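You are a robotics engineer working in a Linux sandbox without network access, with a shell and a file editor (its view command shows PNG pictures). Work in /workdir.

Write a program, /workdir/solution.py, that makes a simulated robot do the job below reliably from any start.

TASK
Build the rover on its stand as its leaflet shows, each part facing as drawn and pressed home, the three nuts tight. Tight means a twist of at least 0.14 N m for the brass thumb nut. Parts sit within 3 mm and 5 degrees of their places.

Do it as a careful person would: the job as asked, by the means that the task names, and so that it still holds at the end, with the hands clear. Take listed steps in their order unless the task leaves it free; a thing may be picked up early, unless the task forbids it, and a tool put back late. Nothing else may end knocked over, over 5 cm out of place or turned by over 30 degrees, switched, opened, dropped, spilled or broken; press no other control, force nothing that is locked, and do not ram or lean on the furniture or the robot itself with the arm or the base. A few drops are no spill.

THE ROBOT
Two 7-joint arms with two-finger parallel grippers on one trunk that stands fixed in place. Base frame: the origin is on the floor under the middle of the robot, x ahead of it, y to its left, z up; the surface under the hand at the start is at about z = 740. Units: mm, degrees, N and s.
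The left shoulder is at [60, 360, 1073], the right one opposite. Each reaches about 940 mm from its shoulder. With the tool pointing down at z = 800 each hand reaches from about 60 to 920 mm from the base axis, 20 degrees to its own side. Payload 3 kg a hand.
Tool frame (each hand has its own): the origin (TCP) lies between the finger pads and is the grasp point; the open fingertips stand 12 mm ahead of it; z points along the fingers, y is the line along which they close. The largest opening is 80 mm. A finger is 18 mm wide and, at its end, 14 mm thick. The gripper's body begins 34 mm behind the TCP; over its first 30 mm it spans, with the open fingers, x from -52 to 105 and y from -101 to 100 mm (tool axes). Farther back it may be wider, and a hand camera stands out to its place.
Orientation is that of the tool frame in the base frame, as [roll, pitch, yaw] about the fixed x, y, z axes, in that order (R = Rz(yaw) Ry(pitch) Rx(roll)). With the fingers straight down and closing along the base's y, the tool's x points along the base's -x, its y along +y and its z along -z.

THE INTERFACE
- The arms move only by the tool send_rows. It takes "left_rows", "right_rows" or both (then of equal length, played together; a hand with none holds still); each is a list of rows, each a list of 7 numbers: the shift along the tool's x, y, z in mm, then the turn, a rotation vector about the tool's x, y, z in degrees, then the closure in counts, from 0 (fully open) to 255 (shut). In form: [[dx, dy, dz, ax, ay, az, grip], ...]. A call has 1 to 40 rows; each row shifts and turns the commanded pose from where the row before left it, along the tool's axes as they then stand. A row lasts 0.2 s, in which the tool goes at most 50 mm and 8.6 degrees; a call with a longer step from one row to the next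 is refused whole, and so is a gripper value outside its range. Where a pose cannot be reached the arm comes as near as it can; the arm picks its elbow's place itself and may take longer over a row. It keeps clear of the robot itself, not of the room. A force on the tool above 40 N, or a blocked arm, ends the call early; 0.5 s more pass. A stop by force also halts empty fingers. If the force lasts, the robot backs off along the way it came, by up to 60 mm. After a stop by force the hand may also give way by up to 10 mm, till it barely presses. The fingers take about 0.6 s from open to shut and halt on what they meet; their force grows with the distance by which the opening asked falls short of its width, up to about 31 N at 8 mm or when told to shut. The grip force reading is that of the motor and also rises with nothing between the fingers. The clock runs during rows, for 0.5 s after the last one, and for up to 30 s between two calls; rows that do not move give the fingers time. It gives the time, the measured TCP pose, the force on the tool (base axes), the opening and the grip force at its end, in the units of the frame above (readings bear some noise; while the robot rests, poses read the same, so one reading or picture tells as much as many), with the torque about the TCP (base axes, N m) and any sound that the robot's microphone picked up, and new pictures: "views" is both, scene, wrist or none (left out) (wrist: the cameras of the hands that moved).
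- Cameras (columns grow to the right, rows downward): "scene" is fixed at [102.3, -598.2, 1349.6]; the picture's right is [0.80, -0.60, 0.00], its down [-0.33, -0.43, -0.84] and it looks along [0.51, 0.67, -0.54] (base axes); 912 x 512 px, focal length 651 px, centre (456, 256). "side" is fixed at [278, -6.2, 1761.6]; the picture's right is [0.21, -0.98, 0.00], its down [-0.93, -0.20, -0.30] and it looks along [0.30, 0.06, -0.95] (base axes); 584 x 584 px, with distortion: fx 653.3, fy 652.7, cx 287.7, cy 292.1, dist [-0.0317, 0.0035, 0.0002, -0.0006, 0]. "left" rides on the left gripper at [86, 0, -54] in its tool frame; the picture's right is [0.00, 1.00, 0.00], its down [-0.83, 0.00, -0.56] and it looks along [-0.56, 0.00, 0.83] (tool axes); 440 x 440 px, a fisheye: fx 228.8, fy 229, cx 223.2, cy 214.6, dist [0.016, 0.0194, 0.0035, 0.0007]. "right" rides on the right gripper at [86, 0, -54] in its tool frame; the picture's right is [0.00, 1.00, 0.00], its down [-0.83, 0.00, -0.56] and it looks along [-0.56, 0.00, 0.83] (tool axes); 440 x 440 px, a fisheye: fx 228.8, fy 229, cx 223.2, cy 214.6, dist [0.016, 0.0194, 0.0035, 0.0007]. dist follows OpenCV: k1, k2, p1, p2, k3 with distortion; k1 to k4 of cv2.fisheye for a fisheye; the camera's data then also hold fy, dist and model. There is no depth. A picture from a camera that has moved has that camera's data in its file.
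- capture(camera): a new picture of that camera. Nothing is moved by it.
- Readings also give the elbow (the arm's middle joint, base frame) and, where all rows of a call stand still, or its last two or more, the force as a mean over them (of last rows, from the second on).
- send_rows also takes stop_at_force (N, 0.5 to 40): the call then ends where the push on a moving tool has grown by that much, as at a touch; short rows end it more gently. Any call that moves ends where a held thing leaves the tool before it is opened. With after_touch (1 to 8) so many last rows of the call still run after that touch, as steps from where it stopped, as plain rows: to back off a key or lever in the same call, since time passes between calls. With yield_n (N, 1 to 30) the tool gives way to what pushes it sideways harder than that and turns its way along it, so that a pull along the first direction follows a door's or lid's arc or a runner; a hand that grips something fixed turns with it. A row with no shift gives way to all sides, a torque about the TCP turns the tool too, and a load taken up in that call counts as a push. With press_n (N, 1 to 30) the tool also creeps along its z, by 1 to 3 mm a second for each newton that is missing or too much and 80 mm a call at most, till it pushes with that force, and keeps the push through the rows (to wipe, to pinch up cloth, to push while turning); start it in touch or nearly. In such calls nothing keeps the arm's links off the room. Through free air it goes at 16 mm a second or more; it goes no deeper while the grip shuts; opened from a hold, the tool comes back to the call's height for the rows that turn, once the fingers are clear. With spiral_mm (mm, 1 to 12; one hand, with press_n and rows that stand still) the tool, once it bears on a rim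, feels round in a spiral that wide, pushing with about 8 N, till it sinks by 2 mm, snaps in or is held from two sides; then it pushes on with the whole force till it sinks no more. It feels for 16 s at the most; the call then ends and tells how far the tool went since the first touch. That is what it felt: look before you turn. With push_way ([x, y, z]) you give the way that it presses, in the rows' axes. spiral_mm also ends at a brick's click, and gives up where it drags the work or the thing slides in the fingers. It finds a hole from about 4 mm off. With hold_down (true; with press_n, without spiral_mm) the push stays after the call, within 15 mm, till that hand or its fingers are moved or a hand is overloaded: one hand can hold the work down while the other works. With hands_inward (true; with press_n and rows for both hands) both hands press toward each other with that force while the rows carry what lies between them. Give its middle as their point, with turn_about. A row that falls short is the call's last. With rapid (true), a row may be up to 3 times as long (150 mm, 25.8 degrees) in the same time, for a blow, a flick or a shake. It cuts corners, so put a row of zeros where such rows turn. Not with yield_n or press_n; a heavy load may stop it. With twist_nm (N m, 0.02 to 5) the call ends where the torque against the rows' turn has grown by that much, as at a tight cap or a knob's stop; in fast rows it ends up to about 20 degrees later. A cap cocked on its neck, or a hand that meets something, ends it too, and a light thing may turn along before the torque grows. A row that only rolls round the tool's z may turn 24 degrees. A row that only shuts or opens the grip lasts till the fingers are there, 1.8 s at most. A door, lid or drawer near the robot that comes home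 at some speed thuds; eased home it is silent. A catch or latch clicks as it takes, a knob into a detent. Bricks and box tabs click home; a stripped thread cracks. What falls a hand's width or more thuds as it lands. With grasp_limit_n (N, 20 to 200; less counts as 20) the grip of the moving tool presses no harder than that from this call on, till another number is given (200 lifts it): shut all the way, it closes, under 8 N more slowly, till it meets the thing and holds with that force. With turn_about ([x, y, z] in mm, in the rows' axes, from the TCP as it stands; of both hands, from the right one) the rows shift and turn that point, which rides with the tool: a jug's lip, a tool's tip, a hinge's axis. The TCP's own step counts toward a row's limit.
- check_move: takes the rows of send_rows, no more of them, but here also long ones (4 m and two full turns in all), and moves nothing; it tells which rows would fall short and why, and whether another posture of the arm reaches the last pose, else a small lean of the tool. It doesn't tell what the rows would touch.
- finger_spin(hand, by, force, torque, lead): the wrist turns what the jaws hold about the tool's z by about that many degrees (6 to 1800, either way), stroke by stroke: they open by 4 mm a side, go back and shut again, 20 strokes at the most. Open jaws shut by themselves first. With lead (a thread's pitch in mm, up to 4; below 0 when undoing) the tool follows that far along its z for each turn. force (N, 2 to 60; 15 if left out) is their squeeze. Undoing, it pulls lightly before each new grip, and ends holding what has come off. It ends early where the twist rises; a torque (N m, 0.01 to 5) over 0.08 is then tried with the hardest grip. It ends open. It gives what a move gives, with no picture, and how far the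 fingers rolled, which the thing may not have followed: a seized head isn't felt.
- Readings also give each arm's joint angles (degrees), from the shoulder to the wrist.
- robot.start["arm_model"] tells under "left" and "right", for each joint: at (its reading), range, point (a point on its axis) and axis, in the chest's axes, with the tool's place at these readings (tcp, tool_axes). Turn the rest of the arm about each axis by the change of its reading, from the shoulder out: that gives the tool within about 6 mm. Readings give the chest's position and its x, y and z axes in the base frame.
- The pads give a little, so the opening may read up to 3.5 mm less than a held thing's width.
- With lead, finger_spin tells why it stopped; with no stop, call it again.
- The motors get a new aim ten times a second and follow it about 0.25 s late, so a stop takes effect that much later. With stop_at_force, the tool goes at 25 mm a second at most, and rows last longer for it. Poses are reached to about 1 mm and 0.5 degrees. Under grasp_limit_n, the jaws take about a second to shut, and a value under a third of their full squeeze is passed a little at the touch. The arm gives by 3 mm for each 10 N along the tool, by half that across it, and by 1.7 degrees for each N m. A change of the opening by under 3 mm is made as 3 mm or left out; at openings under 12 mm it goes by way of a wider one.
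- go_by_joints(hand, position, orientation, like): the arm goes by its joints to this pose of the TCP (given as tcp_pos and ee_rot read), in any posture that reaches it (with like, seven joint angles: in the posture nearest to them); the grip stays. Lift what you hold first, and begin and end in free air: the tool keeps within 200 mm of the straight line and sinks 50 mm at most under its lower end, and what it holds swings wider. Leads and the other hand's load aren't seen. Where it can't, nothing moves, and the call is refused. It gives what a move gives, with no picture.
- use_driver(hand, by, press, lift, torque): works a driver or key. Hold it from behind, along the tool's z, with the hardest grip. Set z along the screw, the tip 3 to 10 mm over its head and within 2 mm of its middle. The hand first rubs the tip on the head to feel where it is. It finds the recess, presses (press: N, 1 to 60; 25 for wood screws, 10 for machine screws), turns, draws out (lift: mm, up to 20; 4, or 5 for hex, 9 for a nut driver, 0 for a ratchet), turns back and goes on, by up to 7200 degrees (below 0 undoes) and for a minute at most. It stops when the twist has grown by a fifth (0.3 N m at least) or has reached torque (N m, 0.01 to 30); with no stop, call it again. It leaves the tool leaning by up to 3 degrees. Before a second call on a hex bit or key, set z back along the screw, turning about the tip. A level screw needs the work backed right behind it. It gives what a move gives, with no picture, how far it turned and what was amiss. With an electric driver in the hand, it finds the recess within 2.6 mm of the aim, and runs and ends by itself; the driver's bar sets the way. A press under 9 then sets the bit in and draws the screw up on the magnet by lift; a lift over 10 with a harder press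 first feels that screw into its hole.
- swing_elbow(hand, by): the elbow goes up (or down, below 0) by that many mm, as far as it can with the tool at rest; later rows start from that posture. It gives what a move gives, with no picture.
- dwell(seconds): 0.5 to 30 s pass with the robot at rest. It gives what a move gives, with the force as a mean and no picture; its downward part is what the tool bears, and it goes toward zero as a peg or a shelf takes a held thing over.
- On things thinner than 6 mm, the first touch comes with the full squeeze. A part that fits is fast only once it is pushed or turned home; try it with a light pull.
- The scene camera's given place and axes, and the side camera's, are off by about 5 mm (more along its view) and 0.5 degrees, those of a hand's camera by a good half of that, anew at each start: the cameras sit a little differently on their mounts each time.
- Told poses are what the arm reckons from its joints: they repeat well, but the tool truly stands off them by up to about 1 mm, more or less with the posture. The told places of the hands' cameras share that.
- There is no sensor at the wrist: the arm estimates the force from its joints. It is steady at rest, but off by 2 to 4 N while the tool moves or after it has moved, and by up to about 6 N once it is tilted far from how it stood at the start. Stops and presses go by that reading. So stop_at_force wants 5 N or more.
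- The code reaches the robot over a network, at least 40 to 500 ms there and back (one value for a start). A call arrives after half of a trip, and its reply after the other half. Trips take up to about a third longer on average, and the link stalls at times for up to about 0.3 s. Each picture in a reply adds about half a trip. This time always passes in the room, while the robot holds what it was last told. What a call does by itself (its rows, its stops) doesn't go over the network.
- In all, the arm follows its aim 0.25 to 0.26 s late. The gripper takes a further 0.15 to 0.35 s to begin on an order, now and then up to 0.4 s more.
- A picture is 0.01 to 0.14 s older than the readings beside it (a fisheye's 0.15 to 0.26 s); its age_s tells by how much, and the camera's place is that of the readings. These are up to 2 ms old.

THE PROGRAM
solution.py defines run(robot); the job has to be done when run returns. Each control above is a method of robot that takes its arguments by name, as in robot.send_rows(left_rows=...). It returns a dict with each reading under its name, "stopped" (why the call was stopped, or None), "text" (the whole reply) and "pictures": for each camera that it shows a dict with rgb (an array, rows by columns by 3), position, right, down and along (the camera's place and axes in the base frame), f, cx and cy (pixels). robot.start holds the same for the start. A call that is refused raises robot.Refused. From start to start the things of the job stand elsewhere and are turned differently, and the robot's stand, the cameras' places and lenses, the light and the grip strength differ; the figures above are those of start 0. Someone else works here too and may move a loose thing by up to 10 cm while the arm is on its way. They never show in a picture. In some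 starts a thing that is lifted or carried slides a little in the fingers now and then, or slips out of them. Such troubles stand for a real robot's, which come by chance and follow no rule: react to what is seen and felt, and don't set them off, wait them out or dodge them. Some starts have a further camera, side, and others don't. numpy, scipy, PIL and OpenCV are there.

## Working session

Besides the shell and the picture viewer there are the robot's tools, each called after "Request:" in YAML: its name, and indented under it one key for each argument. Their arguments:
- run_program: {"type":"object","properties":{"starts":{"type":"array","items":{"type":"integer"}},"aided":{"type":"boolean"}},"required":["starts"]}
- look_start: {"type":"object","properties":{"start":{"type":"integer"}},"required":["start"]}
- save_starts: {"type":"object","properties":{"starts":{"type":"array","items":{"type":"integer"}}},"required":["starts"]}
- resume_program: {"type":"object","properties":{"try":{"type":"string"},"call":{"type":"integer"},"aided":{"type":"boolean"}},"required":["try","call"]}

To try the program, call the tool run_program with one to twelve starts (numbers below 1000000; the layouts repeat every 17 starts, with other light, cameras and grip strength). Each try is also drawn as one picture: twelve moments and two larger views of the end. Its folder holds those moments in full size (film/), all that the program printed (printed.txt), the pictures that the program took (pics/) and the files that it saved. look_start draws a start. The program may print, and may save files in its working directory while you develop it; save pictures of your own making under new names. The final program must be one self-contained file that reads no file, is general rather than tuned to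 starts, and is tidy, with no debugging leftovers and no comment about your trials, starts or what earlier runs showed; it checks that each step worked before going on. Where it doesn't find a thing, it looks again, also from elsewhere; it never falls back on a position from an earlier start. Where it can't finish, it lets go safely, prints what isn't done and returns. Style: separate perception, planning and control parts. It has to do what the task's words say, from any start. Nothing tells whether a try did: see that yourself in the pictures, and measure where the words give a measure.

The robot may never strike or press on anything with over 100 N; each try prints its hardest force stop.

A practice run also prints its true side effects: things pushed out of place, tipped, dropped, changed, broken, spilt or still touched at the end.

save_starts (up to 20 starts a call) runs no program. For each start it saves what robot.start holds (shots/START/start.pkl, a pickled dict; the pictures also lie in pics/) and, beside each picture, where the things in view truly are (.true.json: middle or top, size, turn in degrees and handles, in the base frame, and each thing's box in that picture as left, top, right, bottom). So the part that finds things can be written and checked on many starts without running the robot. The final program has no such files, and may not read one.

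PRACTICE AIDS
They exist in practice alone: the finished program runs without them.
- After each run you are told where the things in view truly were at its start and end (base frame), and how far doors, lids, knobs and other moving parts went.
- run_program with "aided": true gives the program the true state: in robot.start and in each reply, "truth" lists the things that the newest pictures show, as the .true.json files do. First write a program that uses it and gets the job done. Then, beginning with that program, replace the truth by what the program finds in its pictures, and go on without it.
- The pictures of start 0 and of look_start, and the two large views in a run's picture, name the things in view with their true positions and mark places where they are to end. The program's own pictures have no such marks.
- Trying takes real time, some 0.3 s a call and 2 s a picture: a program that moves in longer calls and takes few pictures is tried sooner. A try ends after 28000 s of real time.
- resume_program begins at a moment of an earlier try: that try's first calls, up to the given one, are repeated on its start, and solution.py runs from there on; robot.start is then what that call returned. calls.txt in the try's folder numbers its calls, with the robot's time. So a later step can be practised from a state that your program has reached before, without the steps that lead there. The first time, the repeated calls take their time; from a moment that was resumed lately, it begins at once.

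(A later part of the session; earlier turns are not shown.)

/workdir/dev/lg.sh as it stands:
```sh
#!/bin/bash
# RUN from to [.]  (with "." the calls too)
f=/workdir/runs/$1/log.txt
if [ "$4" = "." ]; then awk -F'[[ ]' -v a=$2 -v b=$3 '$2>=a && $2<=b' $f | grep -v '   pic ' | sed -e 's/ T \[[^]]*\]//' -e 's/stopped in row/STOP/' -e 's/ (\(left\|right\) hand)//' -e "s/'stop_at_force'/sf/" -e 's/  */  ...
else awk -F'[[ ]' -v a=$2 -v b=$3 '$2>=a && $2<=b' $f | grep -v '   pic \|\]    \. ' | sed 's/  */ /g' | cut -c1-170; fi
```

Request:
run_program:
  starts: [190,191,192,193,194,195,197,198,199,200,201,202]

```text
start 190: the program ran to its end; ended at 1515 s after 1017 calls; force stops 0; side effects: none; picture: runs/019_start190/film.png
truly, at the start (base frame, mm): controller deck middle [766.0, 197.0, 750.0], turned 109.0 degrees; spacer sleeve middle [539.0, -133.0, 754.0], turned -3.0 degrees; spacer sleeve middle [594.0, -91.0, 754.0], turned -38.0 degrees; spacer sleeve middle [723.0, -154.0, 754.0], turned 165.0 degrees; yellow gear motor middle [637.0, 233.0, 751.0], turned -78.0 degrees; rover wheel middle [656.0, 95.0, 771.0], turned 0.0 degrees; battery middle [664.0, 155.0, 747.0], turned -73.0 degrees; blue gear motor middle [575.0, -13.0, 751.0], turned -152.0 degrees; rover wheel middle [656.0, -235.0, 771.0], turned -180.0 degrees; battery middle [551.0, 195.0, 747.0], turned -97.0 degrees; brass thumb nut middle [556.0, 78.0, 748.0], turned 156.0 degrees; brass thumb nut middle [524.0, -193.0, 748.0], turned -92.0 degrees; brass thumb nut middle [678.0, -331.0, 748.0], turned -107.0 degrees; driver module middle [768.0, -203.0, 750.0], turned 128.0 degrees; radio module middle [799.0, -326.0, 760.0], turned 70.0 degrees; range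 sensor middle [769.0, 76.0, 754.0], turned -89.0 degrees
truly, at the end (base frame, mm): controller deck middle [746.0, -69.0, 808.0], turned -89.0 degrees; spacer sleeve middle [788.0, -69.0, 784.0], turned 132.0 degrees; spacer sleeve middle [705.0, -29.0, 784.0], turned -63.0 degrees; spacer sleeve middle [706.0, -111.0, 784.0], turned 171.0 degrees; yellow gear motor middle [774.0, -31.0, 781.0], turned -89.0 degrees; rover wheel middle [794.0, -6.0, 781.0], turned -179.0 degrees; battery middle [690.0, -70.0, 779.0], turned -90.0 degrees; blue gear motor middle [775.0, -107.0, 781.0], turned -90.0 degrees; rover wheel middle [795.0, -132.0, 781.0], turned 180.0 degrees; battery middle [722.0, -70.0, 779.0], turned -90.0 degrees; brass thumb nut middle [788.0, -69.0, 809.0], turned -129.0 degrees; brass thumb nut middle [706.0, -29.0, 809.0], turned -52.0 degrees; brass thumb nut middle [707.0, -111.0, 809.0], turned -112.0 degrees; driver module middle [757.0, -36.0, 812.0], turned -90.0 degrees; radio module middle [758.0, -102.0, 821.0], turned -89.0 degrees; range sensor middle [701.0, -70.0, 816.0], turned -89.0 degrees
setback [383] rear nut the part isn't between the fingers
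setback [544] left nut the part isn't where it was

start 191: the program ran to its end; ended at 1611 s after 958 calls; force stops 0; side effects: none; picture: runs/019_start191/film.png
truly, at the start (base frame, mm): controller deck middle [746.0, 104.0, 750.0], turned -93.0 degrees; spacer sleeve middle [559.0, -194.0, 754.0], turned 42.0 degrees; spacer sleeve middle [758.0, 4.0, 754.0], turned -19.0 degrees; spacer sleeve middle [600.0, -226.0, 754.0], turned 104.0 degrees; yellow gear motor middle [621.0, 145.0, 751.0], turned -86.0 degrees; rover wheel middle [606.0, 45.0, 771.0], turned 0.0 degrees; battery middle [534.0, 177.0, 747.0], turned -106.0 degrees; blue gear motor middle [764.0, -274.0, 751.0], turned -132.0 degrees; rover wheel middle [606.0, -285.0, 771.0], turned -180.0 degrees; battery middle [472.0, 27.0, 747.0], turned -118.0 degrees; brass thumb nut middle [661.0, -231.0, 748.0], turned -120.0 degrees; brass thumb nut middle [563.0, -367.0, 748.0], turned 174.0 degrees; brass thumb nut middle [540.0, -68.0, 748.0], turned 34.0 degrees; driver module middle [771.0, -377.0, 750.0], turned -169.0 degrees; radio module middle [493.0, -311.0, 760.0], turned -162.0 degrees; range sensor middle [536.0, -232.0, 754.0], turned 11.0 degrees
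truly, at the end (base frame, mm): controller deck middle [697.0, -119.0, 808.0], turned -90.0 degrees; spacer sleeve middle [656.0, -79.0, 784.0], turned 56.0 degrees; spacer sleeve middle [657.0, -161.0, 784.0], turned 33.0 degrees; spacer sleeve middle [738.0, -119.0, 784.0], turned 95.0 degrees; yellow gear motor middle [724.0, -81.0, 781.0], turned -89.0 degrees; rover wheel middle [744.0, -56.0, 781.0], turned 1.0 degrees; battery middle [672.0, -119.0, 780.0], turned -90.0 degrees; blue gear motor middle [725.0, -157.0, 781.0], turned -89.0 degrees; rover wheel middle [745.0, -182.0, 781.0], turned 1.0 degrees; battery middle [640.0, -120.0, 779.0], turned -90.0 degrees; brass thumb nut middle [656.0, -79.0, 809.0], turned -125.0 degrees; brass thumb nut middle [657.0, -161.0, 809.0], turned -118.0 degrees; brass thumb nut middle [738.0, -119.0, 809.0], turned 49.0 degrees; driver module middle [708.0, -86.0, 812.0], turned -90.0 degrees; radio module middle [709.0, -152.0, 821.0], turned -89.0 degrees; range sensor middle [651.0, -119.0, 816.0], turned -90.0 degrees
setback [456] left nut the part isn't between the fingers
setback [460] left nut the part isn't where it was
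setback [739] sensor the part slipped out of the fingers

start 192: the program ran to its end; ended at 1705 s after 951 calls; force stops 0; side effects: none; picture: runs/019_start192/film.png
truly, at the start (base frame, mm): controller deck middle [790.0, 195.0, 750.0], turned 132.0 degrees; spacer sleeve middle [793.0, -157.0, 754.0], turned 127.0 degrees; spacer sleeve middle [554.0, -69.0, 754.0], turned -155.0 degrees; spacer sleeve middle [634.0, 36.0, 754.0], turned 171.0 degrees; yellow gear motor middle [695.0, 34.0, 751.0], turned -108.0 degrees; rover wheel middle [656.0, 95.0, 771.0], turned 0.0 degrees; battery middle [607.0, 177.0, 747.0], turned -117.0 degrees; blue gear motor middle [822.0, -338.0, 751.0], turned -80.0 degrees; rover wheel middle [656.0, -235.0, 771.0], turned -180.0 degrees; battery middle [532.0, 172.0, 747.0], turned -109.0 degrees; brass thumb nut middle [590.0, -240.0, 748.0], turned 28.0 degrees; brass thumb nut middle [546.0, 63.0, 748.0], turned 73.0 degrees; brass thumb nut middle [500.0, -122.0, 748.0], turned -57.0 degrees; driver module middle [631.0, -173.0, 750.0], turned 106.0 degrees; radio module middle [654.0, -334.0, 760.0], turned -20.0 degrees; range sensor middle [848.0, 24.0, 754.0], turned 108.0 degrees
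truly, at the end (base frame, mm): controller deck middle [746.0, -69.0, 808.0], turned -90.0 degrees; spacer sleeve middle [706.0, -110.0, 784.0], turned 95.0 degrees; spacer sleeve middle [706.0, -29.0, 784.0], turned 175.0 degrees; spacer sleeve middle [788.0, -69.0, 784.0], turned -164.0 degrees; yellow gear motor middle [774.0, -31.0, 781.0], turned -90.0 degrees; rover wheel middle [794.0, -6.0, 781.0], turned -180.0 degrees; battery middle [690.0, -70.0, 779.0], turned -89.0 degrees; blue gear motor middle [775.0, -107.0, 781.0], turned -90.0 degrees; rover wheel middle [795.0, -132.0, 781.0], turned 180.0 degrees; battery middle [722.0, -70.0, 779.0], turned -89.0 degrees; brass thumb nut middle [707.0, -111.0, 809.0], turned 68.0 degrees; brass thumb nut middle [788.0, -69.0, 809.0], turned 36.0 degrees; brass thumb nut middle [706.0, -29.0, 809.0], turned -123.0 degrees; driver module middle [758.0, -36.0, 812.0], turned -89.0 degrees; radio module middle [758.0, -102.0, 821.0], turned -89.0 degrees; range sensor middle [701.0, -69.0, 816.0], turned -90.0 degrees

start 193: the program ran to its end; ended at 1985 s after 1271 calls; force stops 0; side effects: none; picture: runs/019_start193/film.png
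truly, at the start (base frame, mm): controller deck middle [741.0, 200.0, 750.0], turned -140.0 degrees; spacer sleeve middle [537.0, -214.0, 754.0], turned 58.0 degrees; spacer sleeve middle [800.0, 18.0, 754.0], turned -117.0 degrees; spacer sleeve middle [609.0, -167.0, 754.0], turned 175.0 degrees; yellow gear motor middle [598.0, 245.0, 751.0], turned 167.0 degrees; rover wheel middle [606.0, 95.0, 771.0], turned 0.0 degrees; battery middle [525.0, 78.0, 747.0], turned -114.0 degrees; blue gear motor middle [486.0, -283.0, 751.0], turned -24.0 degrees; rover wheel middle [606.0, -235.0, 771.0], turned -180.0 degrees; battery middle [542.0, 232.0, 747.0], turned -116.0 degrees; brass thumb nut middle [463.0, 7.0, 748.0], turned -112.0 degrees; brass thumb nut middle [725.0, -261.0, 748.0], turned 8.0 degrees; brass thumb nut middle [903.0, -361.0, 748.0], turned -57.0 degrees; driver module middle [693.0, -198.0, 750.0], turned 85.0 degrees; radio module middle [715.0, -360.0, 760.0], turned -152.0 degrees; range sensor middle [683.0, 57.0, 754.0], turned 128.0 degrees
truly, at the end (base frame, mm): controller deck middle [696.0, -69.0, 808.0], turned -90.0 degrees; spacer sleeve middle [655.0, -29.0, 784.0], turned 130.0 degrees; spacer sleeve middle [656.0, -110.0, 784.0], turned -35.0 degrees; spacer sleeve middle [738.0, -69.0, 784.0], turned 177.0 degrees; yellow gear motor middle [724.0, -31.0, 781.0], turned -89.0 degrees; rover wheel middle [743.0, -6.0, 781.0], turned -179.0 degrees; battery middle [640.0, -70.0, 779.0], turned -90.0 degrees; blue gear motor middle [724.0, -107.0, 781.0], turned -90.0 degrees; rover wheel middle [745.0, -132.0, 781.0], turned -180.0 degrees; battery middle [672.0, -70.0, 779.0], turned -90.0 degrees; brass thumb nut middle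 [656.0, -29.0, 809.0], turned -172.0 degrees; brass thumb nut middle [738.0, -69.0, 809.0], turned 11.0 degrees; brass thumb nut middle [656.0, -111.0, 809.0], turned 55.0 degrees; driver module middle [708.0, -36.0, 812.0], turned -90.0 degrees; radio module middle [708.0, -102.0, 821.0], turned -89.0 degrees; range sensor middle [651.0, -69.0, 816.0], turned -90.0 degrees
setback [769] sensor the part slipped out of the fingers
setback [899] sensor the part slipped out of the fingers

start 194: the program ran to its end; ended at 1782 s after 1044 calls; force stops 0; side effects: none; picture: runs/019_start194/film.png
truly, at the start (base frame, mm): controller deck middle [799.0, 138.0, 750.0], turned 176.0 degrees; spacer sleeve middle [573.0, -308.0, 754.0], turned -154.0 degrees; spacer sleeve middle [661.0, 245.0, 754.0], turned 59.0 degrees; spacer sleeve middle [818.0, -250.0, 754.0], turned 103.0 degrees; yellow gear motor middle [595.0, 236.0, 751.0], turned 102.0 degrees; rover wheel middle [656.0, 95.0, 771.0], turned 0.0 degrees; battery middle [594.0, 103.0, 747.0], turned -106.0 degrees; blue gear motor middle [548.0, -222.0, 751.0], turned -89.0 degrees; rover wheel middle [656.0, -235.0, 771.0], turned -180.0 degrees; battery middle [527.0, 54.0, 747.0], turned -116.0 degrees; brass thumb nut middle [639.0, -367.0, 748.0], turned 134.0 degrees; brass thumb nut middle [855.0, -216.0, 748.0], turned -12.0 degrees; brass thumb nut middle [743.0, -241.0, 748.0], turned 11.0 degrees; driver module middle [860.0, -157.0, 750.0], turned 156.0 degrees; radio module middle [906.0, -328.0, 760.0], turned -83.0 degrees; range sensor middle [620.0, -181.0, 754.0], turned 16.0 degrees
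truly, at the end (base frame, mm): controller deck middle [746.0, -70.0, 808.0], turned -90.0 degrees; spacer sleeve middle [707.0, -111.0, 784.0], turned 130.0 degrees; spacer sleeve middle [706.0, -29.0, 784.0], turned 40.0 degrees; spacer sleeve middle [789.0, -69.0, 784.0], turned 127.0 degrees; yellow gear motor middle [774.0, -31.0, 781.0], turned -90.0 degrees; rover wheel middle [794.0, -6.0, 781.0], turned -180.0 degrees; battery middle [722.0, -70.0, 779.0], turned -89.0 degrees; blue gear motor middle [775.0, -107.0, 781.0], turned -89.0 degrees; rover wheel middle [795.0, -132.0, 781.0], turned -180.0 degrees; battery middle [690.0, -70.0, 780.0], turned -89.0 degrees; brass thumb nut middle [706.0, -29.0, 809.0], turned -170.0 degrees; brass thumb nut middle [707.0, -111.0, 809.0], turned 73.0 degrees; brass thumb nut middle [788.0, -69.0, 809.0], turned 32.0 degrees; driver module middle [757.0, -37.0, 812.0], turned -89.0 degrees; radio module middle [757.0, -102.0, 821.0], turned -90.0 degrees; range sensor middle [700.0, -70.0, 816.0], turned -90.0 degrees
setback [370] rear nut the part slipped out of the fingers
setback [395] rear nut the fingers didn't close on the part
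setback [419] rear nut the part slipped out of the fingers

start 195: the program ran to its end; ended at 1477 s after 988 calls; force stops 0; side effects: none; picture: runs/019_start195/film.png
truly, at the start (base frame, mm): controller deck middle [720.0, 246.0, 750.0], turned 91.0 degrees; spacer sleeve middle [788.0, -67.0, 754.0], turned 44.0 degrees; spacer sleeve middle [500.0, 322.0, 754.0], turned 6.0 degrees; spacer sleeve middle [617.0, 141.0, 754.0], turned -35.0 degrees; yellow gear motor middle [760.0, 131.0, 751.0], turned -48.0 degrees; rover wheel middle [606.0, 195.0, 771.0], turned 0.0 degrees; battery middle [541.0, 300.0, 747.0], turned -113.0 degrees; blue gear motor middle [508.0, -47.0, 751.0], turned -156.0 degrees; rover wheel middle [606.0, -135.0, 771.0], turned -180.0 degrees; battery middle [501.0, 172.0, 747.0], turned -99.0 degrees; brass thumb nut middle [584.0, -212.0, 748.0], turned -30.0 degrees; brass thumb nut middle [524.0, -211.0, 748.0], turned 6.0 degrees; brass thumb nut middle [793.0, -250.0, 748.0], turned -159.0 degrees; driver module middle [497.0, 49.0, 750.0], turned 89.0 degrees; radio module middle [713.0, -163.0, 760.0], turned -112.0 degrees; range sensor middle [872.0, -250.0, 754.0], turned 41.0 degrees
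truly, at the end (base frame, mm): controller deck middle [696.0, 31.0, 808.0], turned -90.0 degrees; spacer sleeve middle [656.0, 71.0, 784.0], turned 145.0 degrees; spacer sleeve middle [656.0, -11.0, 784.0], turned -69.0 degrees; spacer sleeve middle [738.0, 30.0, 784.0], turned -72.0 degrees; yellow gear motor middle [724.0, 69.0, 781.0], turned -90.0 degrees; rover wheel middle [744.0, 94.0, 781.0], turned -180.0 degrees; battery middle [640.0, 30.0, 779.0], turned -90.0 degrees; blue gear motor middle [725.0, -7.0, 781.0], turned -90.0 degrees; rover wheel middle [745.0, -32.0, 781.0], turned 180.0 degrees; battery middle [672.0, 30.0, 779.0], turned -90.0 degrees; brass thumb nut middle [656.0, 71.0, 809.0], turned 7.0 degrees; brass thumb nut middle [657.0, -11.0, 809.0], turned 66.0 degrees; brass thumb nut middle [738.0, 31.0, 809.0], turned -117.0 degrees; driver module middle [708.0, 64.0, 812.0], turned -90.0 degrees; radio module middle [709.0, -3.0, 821.0], turned -89.0 degrees; range sensor middle [651.0, 31.0, 816.0], turned -90.0 degrees

start 197: the program ran to its end; ended at 1701 s after 1042 calls; force stops 0; side effects: none; picture: runs/019_start197/film.png
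truly, at the start (base frame, mm): controller deck middle [775.0, 157.0, 750.0], turned -67.0 degrees; spacer sleeve middle [595.0, -119.0, 754.0], turned -53.0 degrees; spacer sleeve middle [518.0, -203.0, 754.0], turned 86.0 degrees; spacer sleeve middle [644.0, -270.0, 754.0], turned 118.0 degrees; yellow gear motor middle [552.0, 149.0, 751.0], turned 178.0 degrees; rover wheel middle [656.0, 145.0, 771.0], turned 0.0 degrees; battery middle [630.0, 202.0, 747.0], turned -87.0 degrees; blue gear motor middle [729.0, -130.0, 751.0], turned -99.0 degrees; rover wheel middle [656.0, -185.0, 771.0], turned -180.0 degrees; battery middle [592.0, 275.0, 747.0], turned -104.0 degrees; brass thumb nut middle [517.0, 25.0, 748.0], turned -144.0 degrees; brass thumb nut middle [500.0, -50.0, 748.0], turned 61.0 degrees; brass thumb nut middle [549.0, -59.0, 748.0], turned 89.0 degrees; driver module middle [647.0, 88.0, 750.0], turned 85.0 degrees; radio module middle [736.0, -248.0, 760.0], turned 146.0 degrees; range sensor middle [824.0, -247.0, 754.0], turned -16.0 degrees
truly, at the end (base frame, mm): controller deck middle [745.0, -19.0, 808.0], turned -90.0 degrees; spacer sleeve middle [705.0, 21.0, 784.0], turned -77.0 degrees; spacer sleeve middle [706.0, -61.0, 784.0], turned 7.0 degrees; spacer sleeve middle [788.0, -19.0, 784.0], turned 71.0 degrees; yellow gear motor middle [774.0, 19.0, 781.0], turned -90.0 degrees; rover wheel middle [794.0, 44.0, 781.0], turned 0.0 degrees; battery middle [690.0, -20.0, 779.0], turned -90.0 degrees; blue gear motor middle [774.0, -57.0, 781.0], turned -89.0 degrees; rover wheel middle [794.0, -82.0, 781.0], turned -180.0 degrees; battery middle [722.0, -20.0, 779.0], turned -90.0 degrees; brass thumb nut middle [788.0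, -19.0, 809.0], turned 117.0 degrees; brass thumb nut middle [706.0, -61.0, 809.0], turned -7.0 degrees; brass thumb nut middle [706.0, 21.0, 809.0], turned 65.0 degrees; driver module middle [757.0, 14.0, 812.0], turned -89.0 degrees; radio module middle [758.0, -52.0, 821.0], turned -90.0 degrees; range sensor middle [700.0, -20.0, 816.0], turned -90.0 degrees

start 198: the program ran to its end; ended at 1688 s after 971 calls; force stops 0; side effects: none; picture: runs/019_start198/film.png
truly, at the start (base frame, mm): controller deck middle [749.0, 146.0, 750.0], turned 0.0 degrees; spacer sleeve middle [517.0, 177.0, 754.0], turned 7.0 degrees; spacer sleeve middle [461.0, 96.0, 754.0], turned -178.0 degrees; spacer sleeve middle [511.0, -294.0, 754.0], turned 7.0 degrees; yellow gear motor middle [643.0, 197.0, 751.0], turned -135.0 degrees; rover wheel middle [606.0, 95.0, 771.0], turned 0.0 degrees; battery middle [520.0, 57.0, 747.0], turned -122.0 degrees; blue gear motor middle [552.0, -374.0, 751.0], turned -13.0 degrees; rover wheel middle [606.0, -235.0, 771.0], turned -180.0 degrees; battery middle [467.0, 203.0, 747.0], turned -73.0 degrees; brass thumb nut middle [543.0, -122.0, 748.0], turned -100.0 degrees; brass thumb nut middle [628.0, -171.0, 748.0], turned -58.0 degrees; brass thumb nut middle [688.0, -220.0, 748.0], turned -72.0 degrees; driver module middle [519.0, -10.0, 750.0], turned 43.0 degrees; radio module middle [529.0, -221.0, 760.0], turned -148.0 degrees; range sensor middle [631.0, -326.0, 754.0], turned -116.0 degrees
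truly, at the end (base frame, mm): controller deck middle [696.0, -69.0, 808.0], turned -90.0 degrees; spacer sleeve middle [657.0, -110.0, 784.0], turned -67.0 degrees; spacer sleeve middle [738.0, -68.0, 784.0], turned -98.0 degrees; spacer sleeve middle [656.0, -28.0, 784.0], turned 87.0 degrees; yellow gear motor middle [724.0, -31.0, 781.0], turned -89.0 degrees; rover wheel middle [743.0, -6.0, 781.0], turned 1.0 degrees; battery middle [672.0, -70.0, 780.0], turned -90.0 degrees; blue gear motor middle [725.0, -107.0, 781.0], turned -89.0 degrees; rover wheel middle [745.0, -132.0, 781.0], turned 1.0 degrees; battery middle [640.0, -70.0, 779.0], turned -89.0 degrees; brass thumb nut middle [656.0, -29.0, 809.0], turned -167.0 degrees; brass thumb nut middle [657.0, -111.0, 809.0], turned -5.0 degrees; brass thumb nut middle [738.0, -69.0, 809.0], turned -81.0 degrees; driver module middle [708.0, -36.0, 812.0], turned -89.0 degrees; radio module middle [708.0, -100.0, 821.0], turned -89.0 degrees; range sensor middle [651.0, -69.0, 816.0], turned -89.0 degrees
setback [45] front battery the part isn't where it was

start 199: the program ran to its end; ended at 2508 s after 1651 calls; force stops 0; side effects: none; picture: runs/019_start199/film.png
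truly, at the start (base frame, mm): controller deck middle [829.0, 130.0, 750.0], turned -81.0 degrees; spacer sleeve middle [562.0, -247.0, 754.0], turned 166.0 degrees; spacer sleeve middle [749.0, -164.0, 754.0], turned -21.0 degrees; spacer sleeve middle [583.0, -11.0, 754.0], turned -109.0 degrees; yellow gear motor middle [629.0, -98.0, 751.0], turned -176.0 degrees; rover wheel middle [706.0, 95.0, 771.0], turned 0.0 degrees; battery middle [572.0, 102.0, 747.0], turned -57.0 degrees; blue gear motor middle [793.0, -348.0, 751.0], turned -164.0 degrees; rover wheel middle [706.0, -235.0, 771.0], turned -180.0 degrees; battery middle [682.0, 235.0, 747.0], turned -106.0 degrees; brass thumb nut middle [612.0, -275.0, 748.0], turned 110.0 degrees; brass thumb nut middle [628.0, 103.0, 748.0], turned 83.0 degrees; brass thumb nut middle [890.0, -276.0, 748.0], turned 136.0 degrees; driver module middle [766.0, -276.0, 750.0], turned -128.0 degrees; radio module middle [798.0, -192.0, 760.0], turned -111.0 degrees; range sensor middle [851.0, -180.0, 754.0], turned -81.0 degrees
truly, at the end (base frame, mm): controller deck middle [796.0, -69.0, 808.0], turned -89.0 degrees; spacer sleeve middle [756.0, -28.0, 784.0], turned -142.0 degrees; spacer sleeve middle [756.0, -110.0, 784.0], turned 132.0 degrees; spacer sleeve middle [838.0, -69.0, 784.0], turned 4.0 degrees; yellow gear motor middle [824.0, -31.0, 781.0], turned -90.0 degrees; rover wheel middle [844.0, -6.0, 781.0], turned -180.0 degrees; battery middle [740.0, -70.0, 779.0], turned -89.0 degrees; blue gear motor middle [825.0, -107.0, 781.0], turned -89.0 degrees; rover wheel middle [845.0, -132.0, 781.0], turned 1.0 degrees; battery middle [772.0, -70.0, 779.0], turned -89.0 degrees; brass thumb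 nut middle [838.0, -69.0, 809.0], turned 53.0 degrees; brass thumb nut middle [756.0, -29.0, 809.0], turned 123.0 degrees; brass thumb nut middle [757.0, -111.0, 809.0], turned -32.0 degrees; driver module middle [808.0, -36.0, 812.0], turned -90.0 degrees; radio module middle [808.0, -102.0, 821.0], turned -89.0 degrees; range sensor middle [751.0, -70.0, 816.0], turned -89.0 degrees
setback [56]  the part slipped out of the fingers
setback [605] right sleeve the part slipped out of the fingers
setback [628] right sleeve the fingers didn't close on the part
setback [696] right sleeve the part slipped out of the fingers
setback [1215] right nut the part slipped out of the fingers

start 200: the program ran to its end; ended at 1547 s after 971 calls; force stops 0; side effects: none; picture: runs/019_start200/film.png
truly, at the start (base frame, mm): controller deck middle [722.0, 299.0, 750.0], turned -37.0 degrees; spacer sleeve middle [591.0, -221.0, 754.0], turned -106.0 degrees; spacer sleeve middle [789.0, 9.0, 754.0], turned 161.0 degrees; spacer sleeve middle [500.0, -71.0, 754.0], turned 106.0 degrees; yellow gear motor middle [691.0, 149.0, 751.0], turned 109.0 degrees; rover wheel middle [606.0, 195.0, 771.0], turned 0.0 degrees; battery middle [540.0, 153.0, 747.0], turned -84.0 degrees; blue gear motor middle [458.0, 60.0, 751.0], turned -21.0 degrees; rover wheel middle [606.0, -135.0, 771.0], turned -180.0 degrees; battery middle [509.0, 225.0, 747.0], turned -65.0 degrees; brass thumb nut middle [731.0, -126.0, 748.0], turned 90.0 degrees; brass thumb nut middle [673.0, -219.0, 748.0], turned 46.0 degrees; brass thumb nut middle [665.0, -171.0, 748.0], turned -91.0 degrees; driver module middle [801.0, -77.0, 750.0], turned 100.0 degrees; radio module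 middle [828.0, -254.0, 760.0], turned -40.0 degrees; range sensor middle [764.0, -178.0, 754.0], turned -17.0 degrees
truly, at the end (base frame, mm): controller deck middle [696.0, 31.0, 808.0], turned -90.0 degrees; spacer sleeve middle [656.0, 71.0, 784.0], turned -47.0 degrees; spacer sleeve middle [656.0, -11.0, 784.0], turned 78.0 degrees; spacer sleeve middle [738.0, 31.0, 784.0], turned 120.0 degrees; yellow gear motor middle [724.0, 69.0, 781.0], turned -90.0 degrees; rover wheel middle [744.0, 94.0, 781.0], turned -180.0 degrees; battery middle [640.0, 30.0, 779.0], turned -90.0 degrees; blue gear motor middle [725.0, -7.0, 781.0], turned -90.0 degrees; rover wheel middle [745.0, -32.0, 781.0], turned 179.0 degrees; battery middle [672.0, 31.0, 779.0], turned -89.0 degrees; brass thumb nut middle [738.0, 31.0, 809.0], turned 102.0 degrees; brass thumb nut middle [656.0, 71.0, 809.0], turned 58.0 degrees; brass thumb nut middle [657.0, -11.0, 809.0], turned 1.0 degrees; driver module middle [708.0, 64.0, 812.0], turned -90.0 degrees; radio module middle [708.0, -1.0, 821.0], turned -89.0 degrees; range sensor middle [651.0, 31.0, 816.0], turned -90.0 degrees

start 201: the program ran to its end; ended at 1573 s after 990 calls; force stops 0; side effects: none; picture: runs/019_start201/film.png
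truly, at the start (base frame, mm): controller deck middle [725.0, 208.0, 750.0], turned 160.0 degrees; spacer sleeve middle [539.0, 26.0, 754.0], turned -2.0 degrees; spacer sleeve middle [590.0, -328.0, 754.0], turned 111.0 degrees; spacer sleeve middle [468.0, -196.0, 754.0], turned 44.0 degrees; yellow gear motor middle [508.0, -40.0, 751.0], turned 179.0 degrees; rover wheel middle [606.0, 95.0, 771.0], turned 0.0 degrees; battery middle [562.0, 176.0, 747.0], turned -67.0 degrees; blue gear motor middle [561.0, -164.0, 751.0], turned 169.0 degrees; rover wheel middle [606.0, -235.0, 771.0], turned -180.0 degrees; battery middle [500.0, 213.0, 747.0], turned -72.0 degrees; brass thumb nut middle [508.0, -254.0, 748.0], turned 169.0 degrees; brass thumb nut middle [796.0, -239.0, 748.0], turned -69.0 degrees; brass thumb nut middle [633.0, -190.0, 748.0], turned -133.0 degrees; driver module middle [684.0, 53.0, 750.0], turned -30.0 degrees; radio module middle [702.0, -324.0, 760.0], turned -53.0 degrees; range sensor middle [754.0, -245.0, 754.0], turned 93.0 degrees
truly, at the end (base frame, mm): controller deck middle [696.0, -69.0, 808.0], turned -90.0 degrees; spacer sleeve middle [738.0, -69.0, 784.0], turned -18.0 degrees; spacer sleeve middle [657.0, -28.0, 784.0], turned 164.0 degrees; spacer sleeve middle [657.0, -110.0, 784.0], turned 82.0 degrees; yellow gear motor middle [724.0, -31.0, 781.0], turned -90.0 degrees; rover wheel middle [744.0, -6.0, 781.0], turned 1.0 degrees; battery middle [640.0, -70.0, 780.0], turned -89.0 degrees; blue gear motor middle [725.0, -107.0, 781.0], turned -90.0 degrees; rover wheel middle [745.0, -132.0, 781.0], turned 180.0 degrees; battery middle [672.0, -69.0, 779.0], turned -90.0 degrees; brass thumb nut middle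 [738.0, -69.0, 809.0], turned -129.0 degrees; brass thumb nut middle [657.0, -111.0, 809.0], turned 13.0 degrees; brass thumb nut middle [656.0, -29.0, 809.0], turned -150.0 degrees; driver module middle [708.0, -36.0, 812.0], turned -90.0 degrees; radio module middle [708.0, -102.0, 821.0], turned -90.0 degrees; range sensor middle [651.0, -69.0, 816.0], turned -90.0 degrees
setback [339] rear nut the part isn't between the fingers
setback [347] rear nut the part isn't between the fingers
setback [473] left nut the part isn't where it was

start 202: the program ran to its end; ended at 1918 s after 1197 calls; force stops 0; side effects: none; picture: runs/019_start202/film.png
truly, at the start (base frame, mm): controller deck middle [728.0, 73.0, 750.0], turned 3.0 degrees; spacer sleeve middle [585.0, -165.0, 754.0], turned 140.0 degrees; spacer sleeve middle [723.0, 167.0, 754.0], turned -151.0 degrees; spacer sleeve middle [482.0, -146.0, 754.0], turned -47.0 degrees; yellow gear motor middle [482.0, 244.0, 751.0], turned 69.0 degrees; rover wheel middle [606.0, 95.0, 771.0], turned 0.0 degrees; battery middle [620.0, 243.0, 747.0], turned -124.0 degrees; blue gear motor middle [708.0, -307.0, 751.0], turned 45.0 degrees; rover wheel middle [606.0, -235.0, 771.0], turned -180.0 degrees; battery middle [545.0, 177.0, 747.0], turned -130.0 degrees; brass thumb nut middle [788.0, -200.0, 748.0], turned 97.0 degrees; brass thumb nut middle [556.0, -344.0, 748.0], turned -106.0 degrees; brass thumb nut middle [534.0, -239.0, 748.0], turned 69.0 degrees; driver module middle [477.0, -89.0, 750.0], turned 64.0 degrees; radio module middle [530.0, -177.0, 760.0], turned -124.0 degrees; range sensor middle [578.0, -287.0, 754.0], turned -156.0 degrees
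truly, at the end (base frame, mm): controller deck middle [696.0, -69.0, 808.0], turned -90.0 degrees; spacer sleeve middle [738.0, -69.0, 784.0], turned 115.0 degrees; spacer sleeve middle [656.0, -28.0, 784.0], turned 158.0 degrees; spacer sleeve middle [657.0, -110.0, 784.0], turned -152.0 degrees; yellow gear motor middle [724.0, -31.0, 781.0], turned -89.0 degrees; rover wheel middle [744.0, -6.0, 781.0], turned -180.0 degrees; battery middle [640.0, -70.0, 779.0], turned -89.0 degrees; blue gear motor middle [725.0, -107.0, 781.0], turned -90.0 degrees; rover wheel middle [745.0, -132.0, 781.0], turned -180.0 degrees; battery middle [672.0, -70.0, 779.0], turned -89.0 degrees; brass thumb nut middle [738.0, -69.0, 809.0], turned 178.0 degrees; brass thumb nut middle [656.0, -29.0, 809.0], turned -135.0 degrees; brass thumb nut middle [657.0, -111.0, 809.0], turned 6.0 degrees; driver module middle [708.0, -36.0, 812.0], turned -89.0 degrees; radio module middle [709.0, -102.0, 821.0], turned -90.0 degrees; range sensor middle [651.0, -69.0, 816.0], turned -89.0 degrees
setback [465] left nut the part slipped out of the fingers
setback [525] left nut the part slipped out of the fingers
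setback [562] left nut the part slipped out of the fingers
setback [703] left nut the part isn't where it was
```

```bash
cd /workdir; dev/lg.sh 019_start190 372 400 | cut -c1-170;  dev/lg.sh 019_start190 535 560 | cut -c1-170; echo; dev/lg.sh 019_start191 445 485| cut -c1-170; echo; dev/lg.sh 019_start201 328 365| cut -c1-170; dev/lg.sh 019_start201 468 490| cut -c1-170; grep -h "radio" runs/019_start198/log.txt runs/019_start200/log.txt | cut -c1-170
```

```text
[372 t=528] seat deck 0.66 [ 0.4 -0.1 0.4] rover [-0.2 -0.3 0. -0. 0. -0.1]
[372 t=528] DONE deck True
[372 t=528] ===== rear nut
[375 t=537] take nut [ 676.1 -331.3 740. ] right cost 0.7 tilt 0 rough False width 21.6 pick 0.1 open 38 place 0.7 [539. 30. 0. -52.] [696. 61. 0. -38.]
[378 t=540] confirm nut 1.10 [1.4 1.7 0. ]
[382 t=545] confirm nut 0.00 [0.4 0.1 0. ]
[383 t=547] SETBACK the part isn't between the fingers
[383 t=547] take nut [555.2 78.7 740. ] right cost 0.7 tilt -6 rough False width 21.6 pick 0.1 open 38 place 0.5 [568. 28. 8. 45.] [694. 60. 7. -88.]
[388 t=552] confirm nut 1.13 [ 0.7 -0.5 -0. ]
[392 t=556] confirm nut 0.96 [1.8 0.1 0. ]
[535 t=830] twist test 3
[537 t=834] twist 0.15 thread -1.20
[541 t=839] seat rear nut 1.03 [ 1.4 -0.9 0.4] rover [-1.5 1.2 0.5 -0. 0. -0.3]
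[541 t=839] DONE rear nut True
[541 t=839] ===== left nut
[541 t=839] take nut [ 677.7 -329.7 740. ] right cost 0.2 tilt 0 rough False width 21.6 pick 0.1 open 38 place 0.2 [541. 30. 0. 23.] [639. 49. 0. -63.]
[544 t=845] confirm nut 0.00 [-8.3 -3.2 -0. ]
[544 t=845] SETBACK the part isn't where it was
[556 t=858] search nut 0 0 7 1.03 [ 639.5 -275.4 749. ] up [-0.0, -0.0, 1.0]
[556 t=858] discover nut 1.03 [ 639.5 -275.4 749. ] up [-0.0, -0.0, 1.0] yaw -3.55 fallen False
[556 t=858] take nut [ 522.2 -192.3 740. ] right cost 0.4 tilt 6 rough False width 21.6 pick 0.1 open 38 place 0.2 [437. 25. 5. -15.] [644. 52. 7. -72.]
[560 t=863] confirm nut 1.13 [1.4 0.7 0. ]

[445 t=746] take nut [ 562.8 -367.9 740. ] right cost 0.3 tilt 6 rough False width 21.6 pick 0.0 open 38 place 0.2 [448. 26. 4. -12.] [577. 42. 9. -72.]
[451 t=753] confirm nut 1.08 [1.1 0.6 0. ]
[455 t=758] confirm nut -0.00 [-0.1 -0.1 -0. ]
[456 t=761] SETBACK the part isn't between the fingers
[456 t=761] take nut [ 563.9 -367.3 740. ] right cost 0.4 tilt 6 rough False width 21.6 pick 0.1 open 38 place 0.2 [447. 25. 7. -24.] [577. 42. 9. -72.]
[460 t=764] confirm nut 0.00 [-3.1 -8.1 -0. ]
[460 t=764] SETBACK the part isn't where it was
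[472 t=781] search nut 0 0 7 1.14 [ 485.2 -405.6 749. ] up [0.0, 0.0, 1.0]
[472 t=781] discover nut 1.14 [ 485.2 -405.6 749. ] up [0.0, 0.0, 1.0] yaw -5.84 fallen False
[472 t=781] take nut [ 661. -232.1 740. ] right cost 0.4 tilt -6 rough False width 21.6 pick 0.1 open 38 place 0.2 [532. 27. 13. -83.] [569. 39. 9. -88.]
[476 t=787] confirm nut 1.06 [ 0. 0.5 -0. ]
[480 t=793] confirm nut 0.97 [0.2 1.4 0. ]

[328 t=497] take nut [ 632.3 -191.2 740. ] right cost 0.3 tilt 0 rough False width 21.6 pick 0.1 open 38 place 0.2 [520. 27. 0. -64.] [651. 51. 0. -37.]
[334 t=506] confirm nut 1.03 [-0.3 1.2 0. ]
[338 t=511] confirm nut 0.00 [0. 0. 0.]
[339 t=513] SETBACK the part isn't between the fingers
[339 t=513] take nut [ 796.1 -240.4 740. ] right cost 0.4 tilt -6 rough False width 21.6 pick 0.1 open 38 place 0.2 [646. 38. 2. 11.] [648. 50. 8. -88.]
[342 t=517] confirm nut 1.11 [-0.1 0.2 0. ]
[346 t=522] confirm nut 0.00 [0.8 0.6 0. ]
[347 t=525] SETBACK the part isn't between the fingers
[347 t=525] take nut [ 507.2 -255.1 740. ] right cost 0.6 tilt 12 rough False width 21.6 pick 0.0 open 38 place 0.2 [422. 29. 14. -22.] [637. 45. 16. -99.]
[352 t=530] confirm nut 1.12 [0.6 0.9 0. ]
[356 t=535] confirm nut 1.03 [0.5 0.5 0. ]
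[365 t=546] slide [0. 0. 0.] score 0.50472385 width 20.50 20.50
[470 t=723] seat rear nut 1.03 [1.6 0.1 1.4] rover [-1.5 -0.6 0.3 -0. -0. -0.1]
[470 t=723] DONE rear nut True
[470 t=723] ===== left nut
[470 t=723] take nut [ 796. -240.2 740. ] right cost 0.6 tilt -12 rough False width 21.6 pick 0.0 open 38 place 0.2 [628. 28. 2. -7.] [588. 40. 18. -92.]
[473 t=731] confirm nut 0.00 [-5.3 -9. -0. ]
[473 t=731] SETBACK the part isn't where it was
[485 t=746] search nut 0 0 7 1.13 [ 779.9 -150.7 749. ] up [-0.0, -0.0, 1.0]
[485 t=746] discover nut 1.13 [ 779.9 -150.7 749. ] up [-0.0, -0.0, 1.0] yaw 10.82 fallen False
[485 t=746] take nut [ 632.1 -190. 740. ] right cost 1.3 tilt 0 rough False width 21.6 pick 1.1 open 38 place 0.2 [520. 27. 0. -79.] [595. 43. 0. -76.]
[488 t=752] confirm nut 1.10 [ 0.1 -0.2 -0. ]
[42 t=67] stock radio [(0.8, [529.0, -221.0], -58)]
[820 t=1432] ===== radio module
[823 t=1440] take radio [ 528.6 -220.5  740. ] right cost 2.1 tilt 0 rough False width 33.7 pick 1.2 open 50 place 0.9 [416.  15.   0. -16.] [611.  45.   0. -68.]
[827 t=1446] confirm radio 1.03 [-0.2  1.1 -0.4]
[831 t=1451] confirm radio 0.84 [0.2 1.  1.1]
[849 t=1477]   felt radio module 6.59
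[850 t=1484]   spiral radio module 7.38 lateral [-0.3 -1.1  7.4] False
[860 t=1498]   felt radio module 6.80
[861 t=1506]   spiral radio module 8.50 lateral [-0.3 -1.2  8.5] False
[872 t=1522]   felt radio module 5.34
[873 t=1528]   spiral radio module 4.56 lateral [0.5 0.7 4.6] False
[876 t=1532]   pressed radio module 0.76 True
[880 t=1537] seat radio module 0.89 [0.2 0.6 1.5] rover [ 0.1  0.8  0.1  0.  -0.2 -0.2]
[880 t=1537] DONE radio module True
[41 t=59] stock radio [(0.88, [830.0, -256.0], 50)]
[835 t=1343] ===== radio module
[835 t=1343] take radio [ 830.  -256.1  740. ] right cost 4.1 tilt 0 rough False width 21.8 pick 1.5 open 38 place 1.0 [703.  58.   0. -42.] [660.  52.   0.  29.]
[839 t=1349] confirm radio 0.91 [1.7 1.4 0.4]
[843 t=1354] confirm radio 0.72 [ 2.1 -0.3  0.9]
[861 t=1376]   felt radio module 6.29
[862 t=1389]   spiral radio module 4.02 lateral [1.4 1.7 4. ] False
[865 t=1393]   pressed radio module 0.13 True
[869 t=1397] seat radio module 0.88 [0.6 0.  1.4] rover [ 0.5  0.9  0.2  0.  -0.   0. ]
[869 t=1397] DONE radio module True
```

```bash
cd /workdir && dev/lg.sh 019_start194 358 470 | grep -v "search\|hunch"| cut -c1-170; echo; dev/lg.sh 019_start202 452 730 | grep -v "search\|hunch\|twist"| cut -c1-170
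```

```text
[361 t=583] confirm nut 1.11 [ 0.1 -0.3 -0. ]
[365 t=589] confirm nut 1.05 [ 0.3 0.1 -0. ]
[370 t=594] SETBACK the part slipped out of the fingers
[382 t=611] discover nut 1.16 [ 737. -228.7 749. ] up [-0.0, -0.0, 1.0] yaw -7.90 fallen False
[382 t=611] take nut [ 737. -228.7 740. ] right cost 0.9 tilt 0 rough False width 21.6 pick 0.0 open 38 place 0.9 [611. 39. 0. -26.] [698. 61. 0. -38.]
[386 t=616] confirm nut 0.86 [ 0.4 0.1 -0. ]
[390 t=622] confirm nut 0.68 [0.9 0.3 0. ]
[395 t=629] confirm wheel 0.82 [-0.2 0.3 -0.2]
[395 t=629] confirm sensor 0.93 [ 1. -0.4 -0.2]
[395 t=629] confirm radio 0.87 [-1.3 0.4 0.6]
[395 t=629] SETBACK the fingers didn't close on the part
[406 t=645] discover nut 1.07 [ 736.2 -228.5 750.8] up [1.0, 0.0, -0.0] yaw 146.07 fallen True
[406 t=645] take nut [ 741.6 -235.7 750.8] right cost 17.2 tilt 84 rough True width 21.6 pick 4.3 open 38 place 4.1 [602. 36. 9. 73.] [548. 73. 44. 25.]
[410 t=655] confirm nut 1.10 [ 0.4 0.4 -0.4]
[414 t=660] confirm nut 1.00 [0. 0. 0.1]
[419 t=667] SETBACK the part slipped out of the fingers
[431 t=684] discover nut 1.21 [ 753.7 -248.9 749. ] up [-0.0, 0.0, 1.0] yaw -2.48 fallen False
[431 t=684] take nut [ 753.7 -248.9 740. ] right cost 0.9 tilt 0 rough False width 21.6 pick 0.0 open 38 place 0.9 [624. 41. 0. -18.] [698. 61. 0. -38.]
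[435 t=690] confirm nut 1.12 [-0.4 -0.3 0. ]
[439 t=695] confirm nut 1.05 [0.5 0.4 0. ]
[448 t=707] slide [0. 0. 0.] score 0.75498295 width 20.30 20.70
[455 t=717] felt rear nut 6.51
[461 t=725] seat rear nut 0.99 [-0.9 0.4 6.8] rover [ 1.1 -0.5 0. 0.1 -0.2 -0.1]
[461 t=725] stroke 3.94 right -12 290 160
[469 t=743] twist -0.06 thread 7.44

[453 t=731] seat rear nut 0.99 [ 1. -0.4 1.2] rover [-1. -0.5 0.2 -0. -0. 0.4]
[453 t=731] DONE rear nut True
[453 t=731] ===== left nut
[453 t=731] take nut [ 556.8 -344. 740. ] right cost 0.4 tilt 6 rough False width 21.6 pick 0.1 open 38 place 0.2 [441. 25. 6. -19.] [602. 46. 8. -69.]
[456 t=738] confirm nut 1.05 [-0.4 0.7 -0. ]
[460 t=743] confirm nut 1.00 [0.5 0.7 0. ]
[465 t=749] SETBACK the part slipped out of the fingers
[476 t=763] discover nut 1.15 [ 558.1 -376.9 746.5] up [-0.0, -0.0, -1.0] yaw -170.37 fallen True
[476 t=763] take nut [ 558.1 -376.9 755.5] right cost 36.4 tilt -132 rough True width 21.6 pick 1.6 open 38 place 1.9 [576. 78. 24. -18.] [549. 15. 61. -72.]
[480 t=771] confirm nut 1.19 [-0.3 1.1 -0. ]
[484 t=776] confirm nut 1.09 [-0.4 -0.1 -0. ]
[507 t=810] discover nut 0.98 [ 714.2 -195.4 750.8] up [1.0, 0.0, -0.0] yaw 49.02 fallen True
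[507 t=810] take nut [ 708.2 -202.2 750.8] right cost 29.6 tilt -72 rough True width 21.6 pick 8.2 open 80 place 1.7 [661. 65. 11. -28.] [ 628. 67. 4. -186.]
[511 t=817] confirm nut 0.99 [-0.3 -0.1 -0.7]
[515 t=822] confirm nut 0.92 [-0.2 -0.3 0. ]
[525 t=839] SETBACK the part slipped out of the fingers
[547 t=879] discover nut 1.20 [496.2 69.5 749. ] up [0.0, 0.0, 1.0] yaw 0.37 fallen False
[548 t=884] take nut [496.2 69.5 740. ] right cost 0.2 tilt 0 rough False width 21.6 pick 0.0 open 38 place 0.2 [535. 29. 0. -31.] [596. 43. 0. -76.]
[552 t=892] confirm nut 1.04 [ 0.1 -0.1 -0. ]
[556 t=897] confirm nut 0.99 [0.2 0.3 0. ]
[562 t=904] SETBACK the part slipped out of the fingers
[616 t=969] check stock wheel 0.92 0.45
[616 t=969] check stock wheel 0.99 0.04
[616 t=969] check stock sensor 0.78 0.30
[616 t=969] check stock radio 0.86 0.44
[616 t=969] check stock driver 0.82 0.26
[616 t=969] check stock nut 1.03 0.29
[629 t=987] discover nut 1.06 [583.4 55.1 746.5] up [0.0, 0.0, -1.0] yaw 178.07 fallen True
[629 t=987] take nut [583.4 55.1 755.5] left cost 41.2 tilt -144 rough True width 21.6 pick 2.6 open 56 place 1.2 [601. 65. 31. -33.] [ 578. 59. 19. -155.]
[633 t=1000] confirm nut 1.01 [-1. -0.7 -0. ]
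[637 t=1005] confirm nut 0.94 [ 0.1 -0.4 -0. ]
[660 t=1041] discover nut 1.15 [491.7 0.3 746.5] up [-0.0, -0.0, -1.0] yaw -178.01 fallen True
[662 t=1052] take nut [491.7 0.3 755.5] right cost 35.9 tilt -132 rough True width 21.6 pick 2.8 open 38 place 0.2 [643. 88. 21. -20.] [ 632. 58. 25. -134.]
[666 t=1058] confirm nut 1.14 [0.1 0.3 0. ]
[670 t=1063] confirm nut 1.04 [-0.3 0.3 0. ]
[699 t=1111] discover nut 1.08 [ 704.5 -197.2 750.8] up [1.0, -0.0, -0.0] yaw 121.38 fallen True
[699 t=1111] take nut [ 710. -204.4 750.8] right cost 23.8 tilt 102 rough True width 21.6 pick 2.7 open 56 place 2.3 [612. 46. 15. 54.] [662. 78. 50. 43.]
[703 t=1122] confirm nut -0.01 [ 0. -4.2 0. ]
[703 t=1122] SETBACK the part isn't where it was
[714 t=1137] discover nut 0.97 [ 704. -253.6 750.8] up [1.0, 0.0, -0.0] yaw 57.88 fallen True
[714 t=1137] take nut [ 699. -261.2 750.8] right cost 8.6 tilt -48 rough True width 21.6 pick 1.3 open 38 place 0.8 [692. 89. 25. -31.] [557. 21. 55. -88.]
[718 t=1144] confirm nut 0.96 [ 0.1 -0.3 -0.8]
[722 t=1149] confirm nut 0.84 [ 0. 0.2 -0. ]
```

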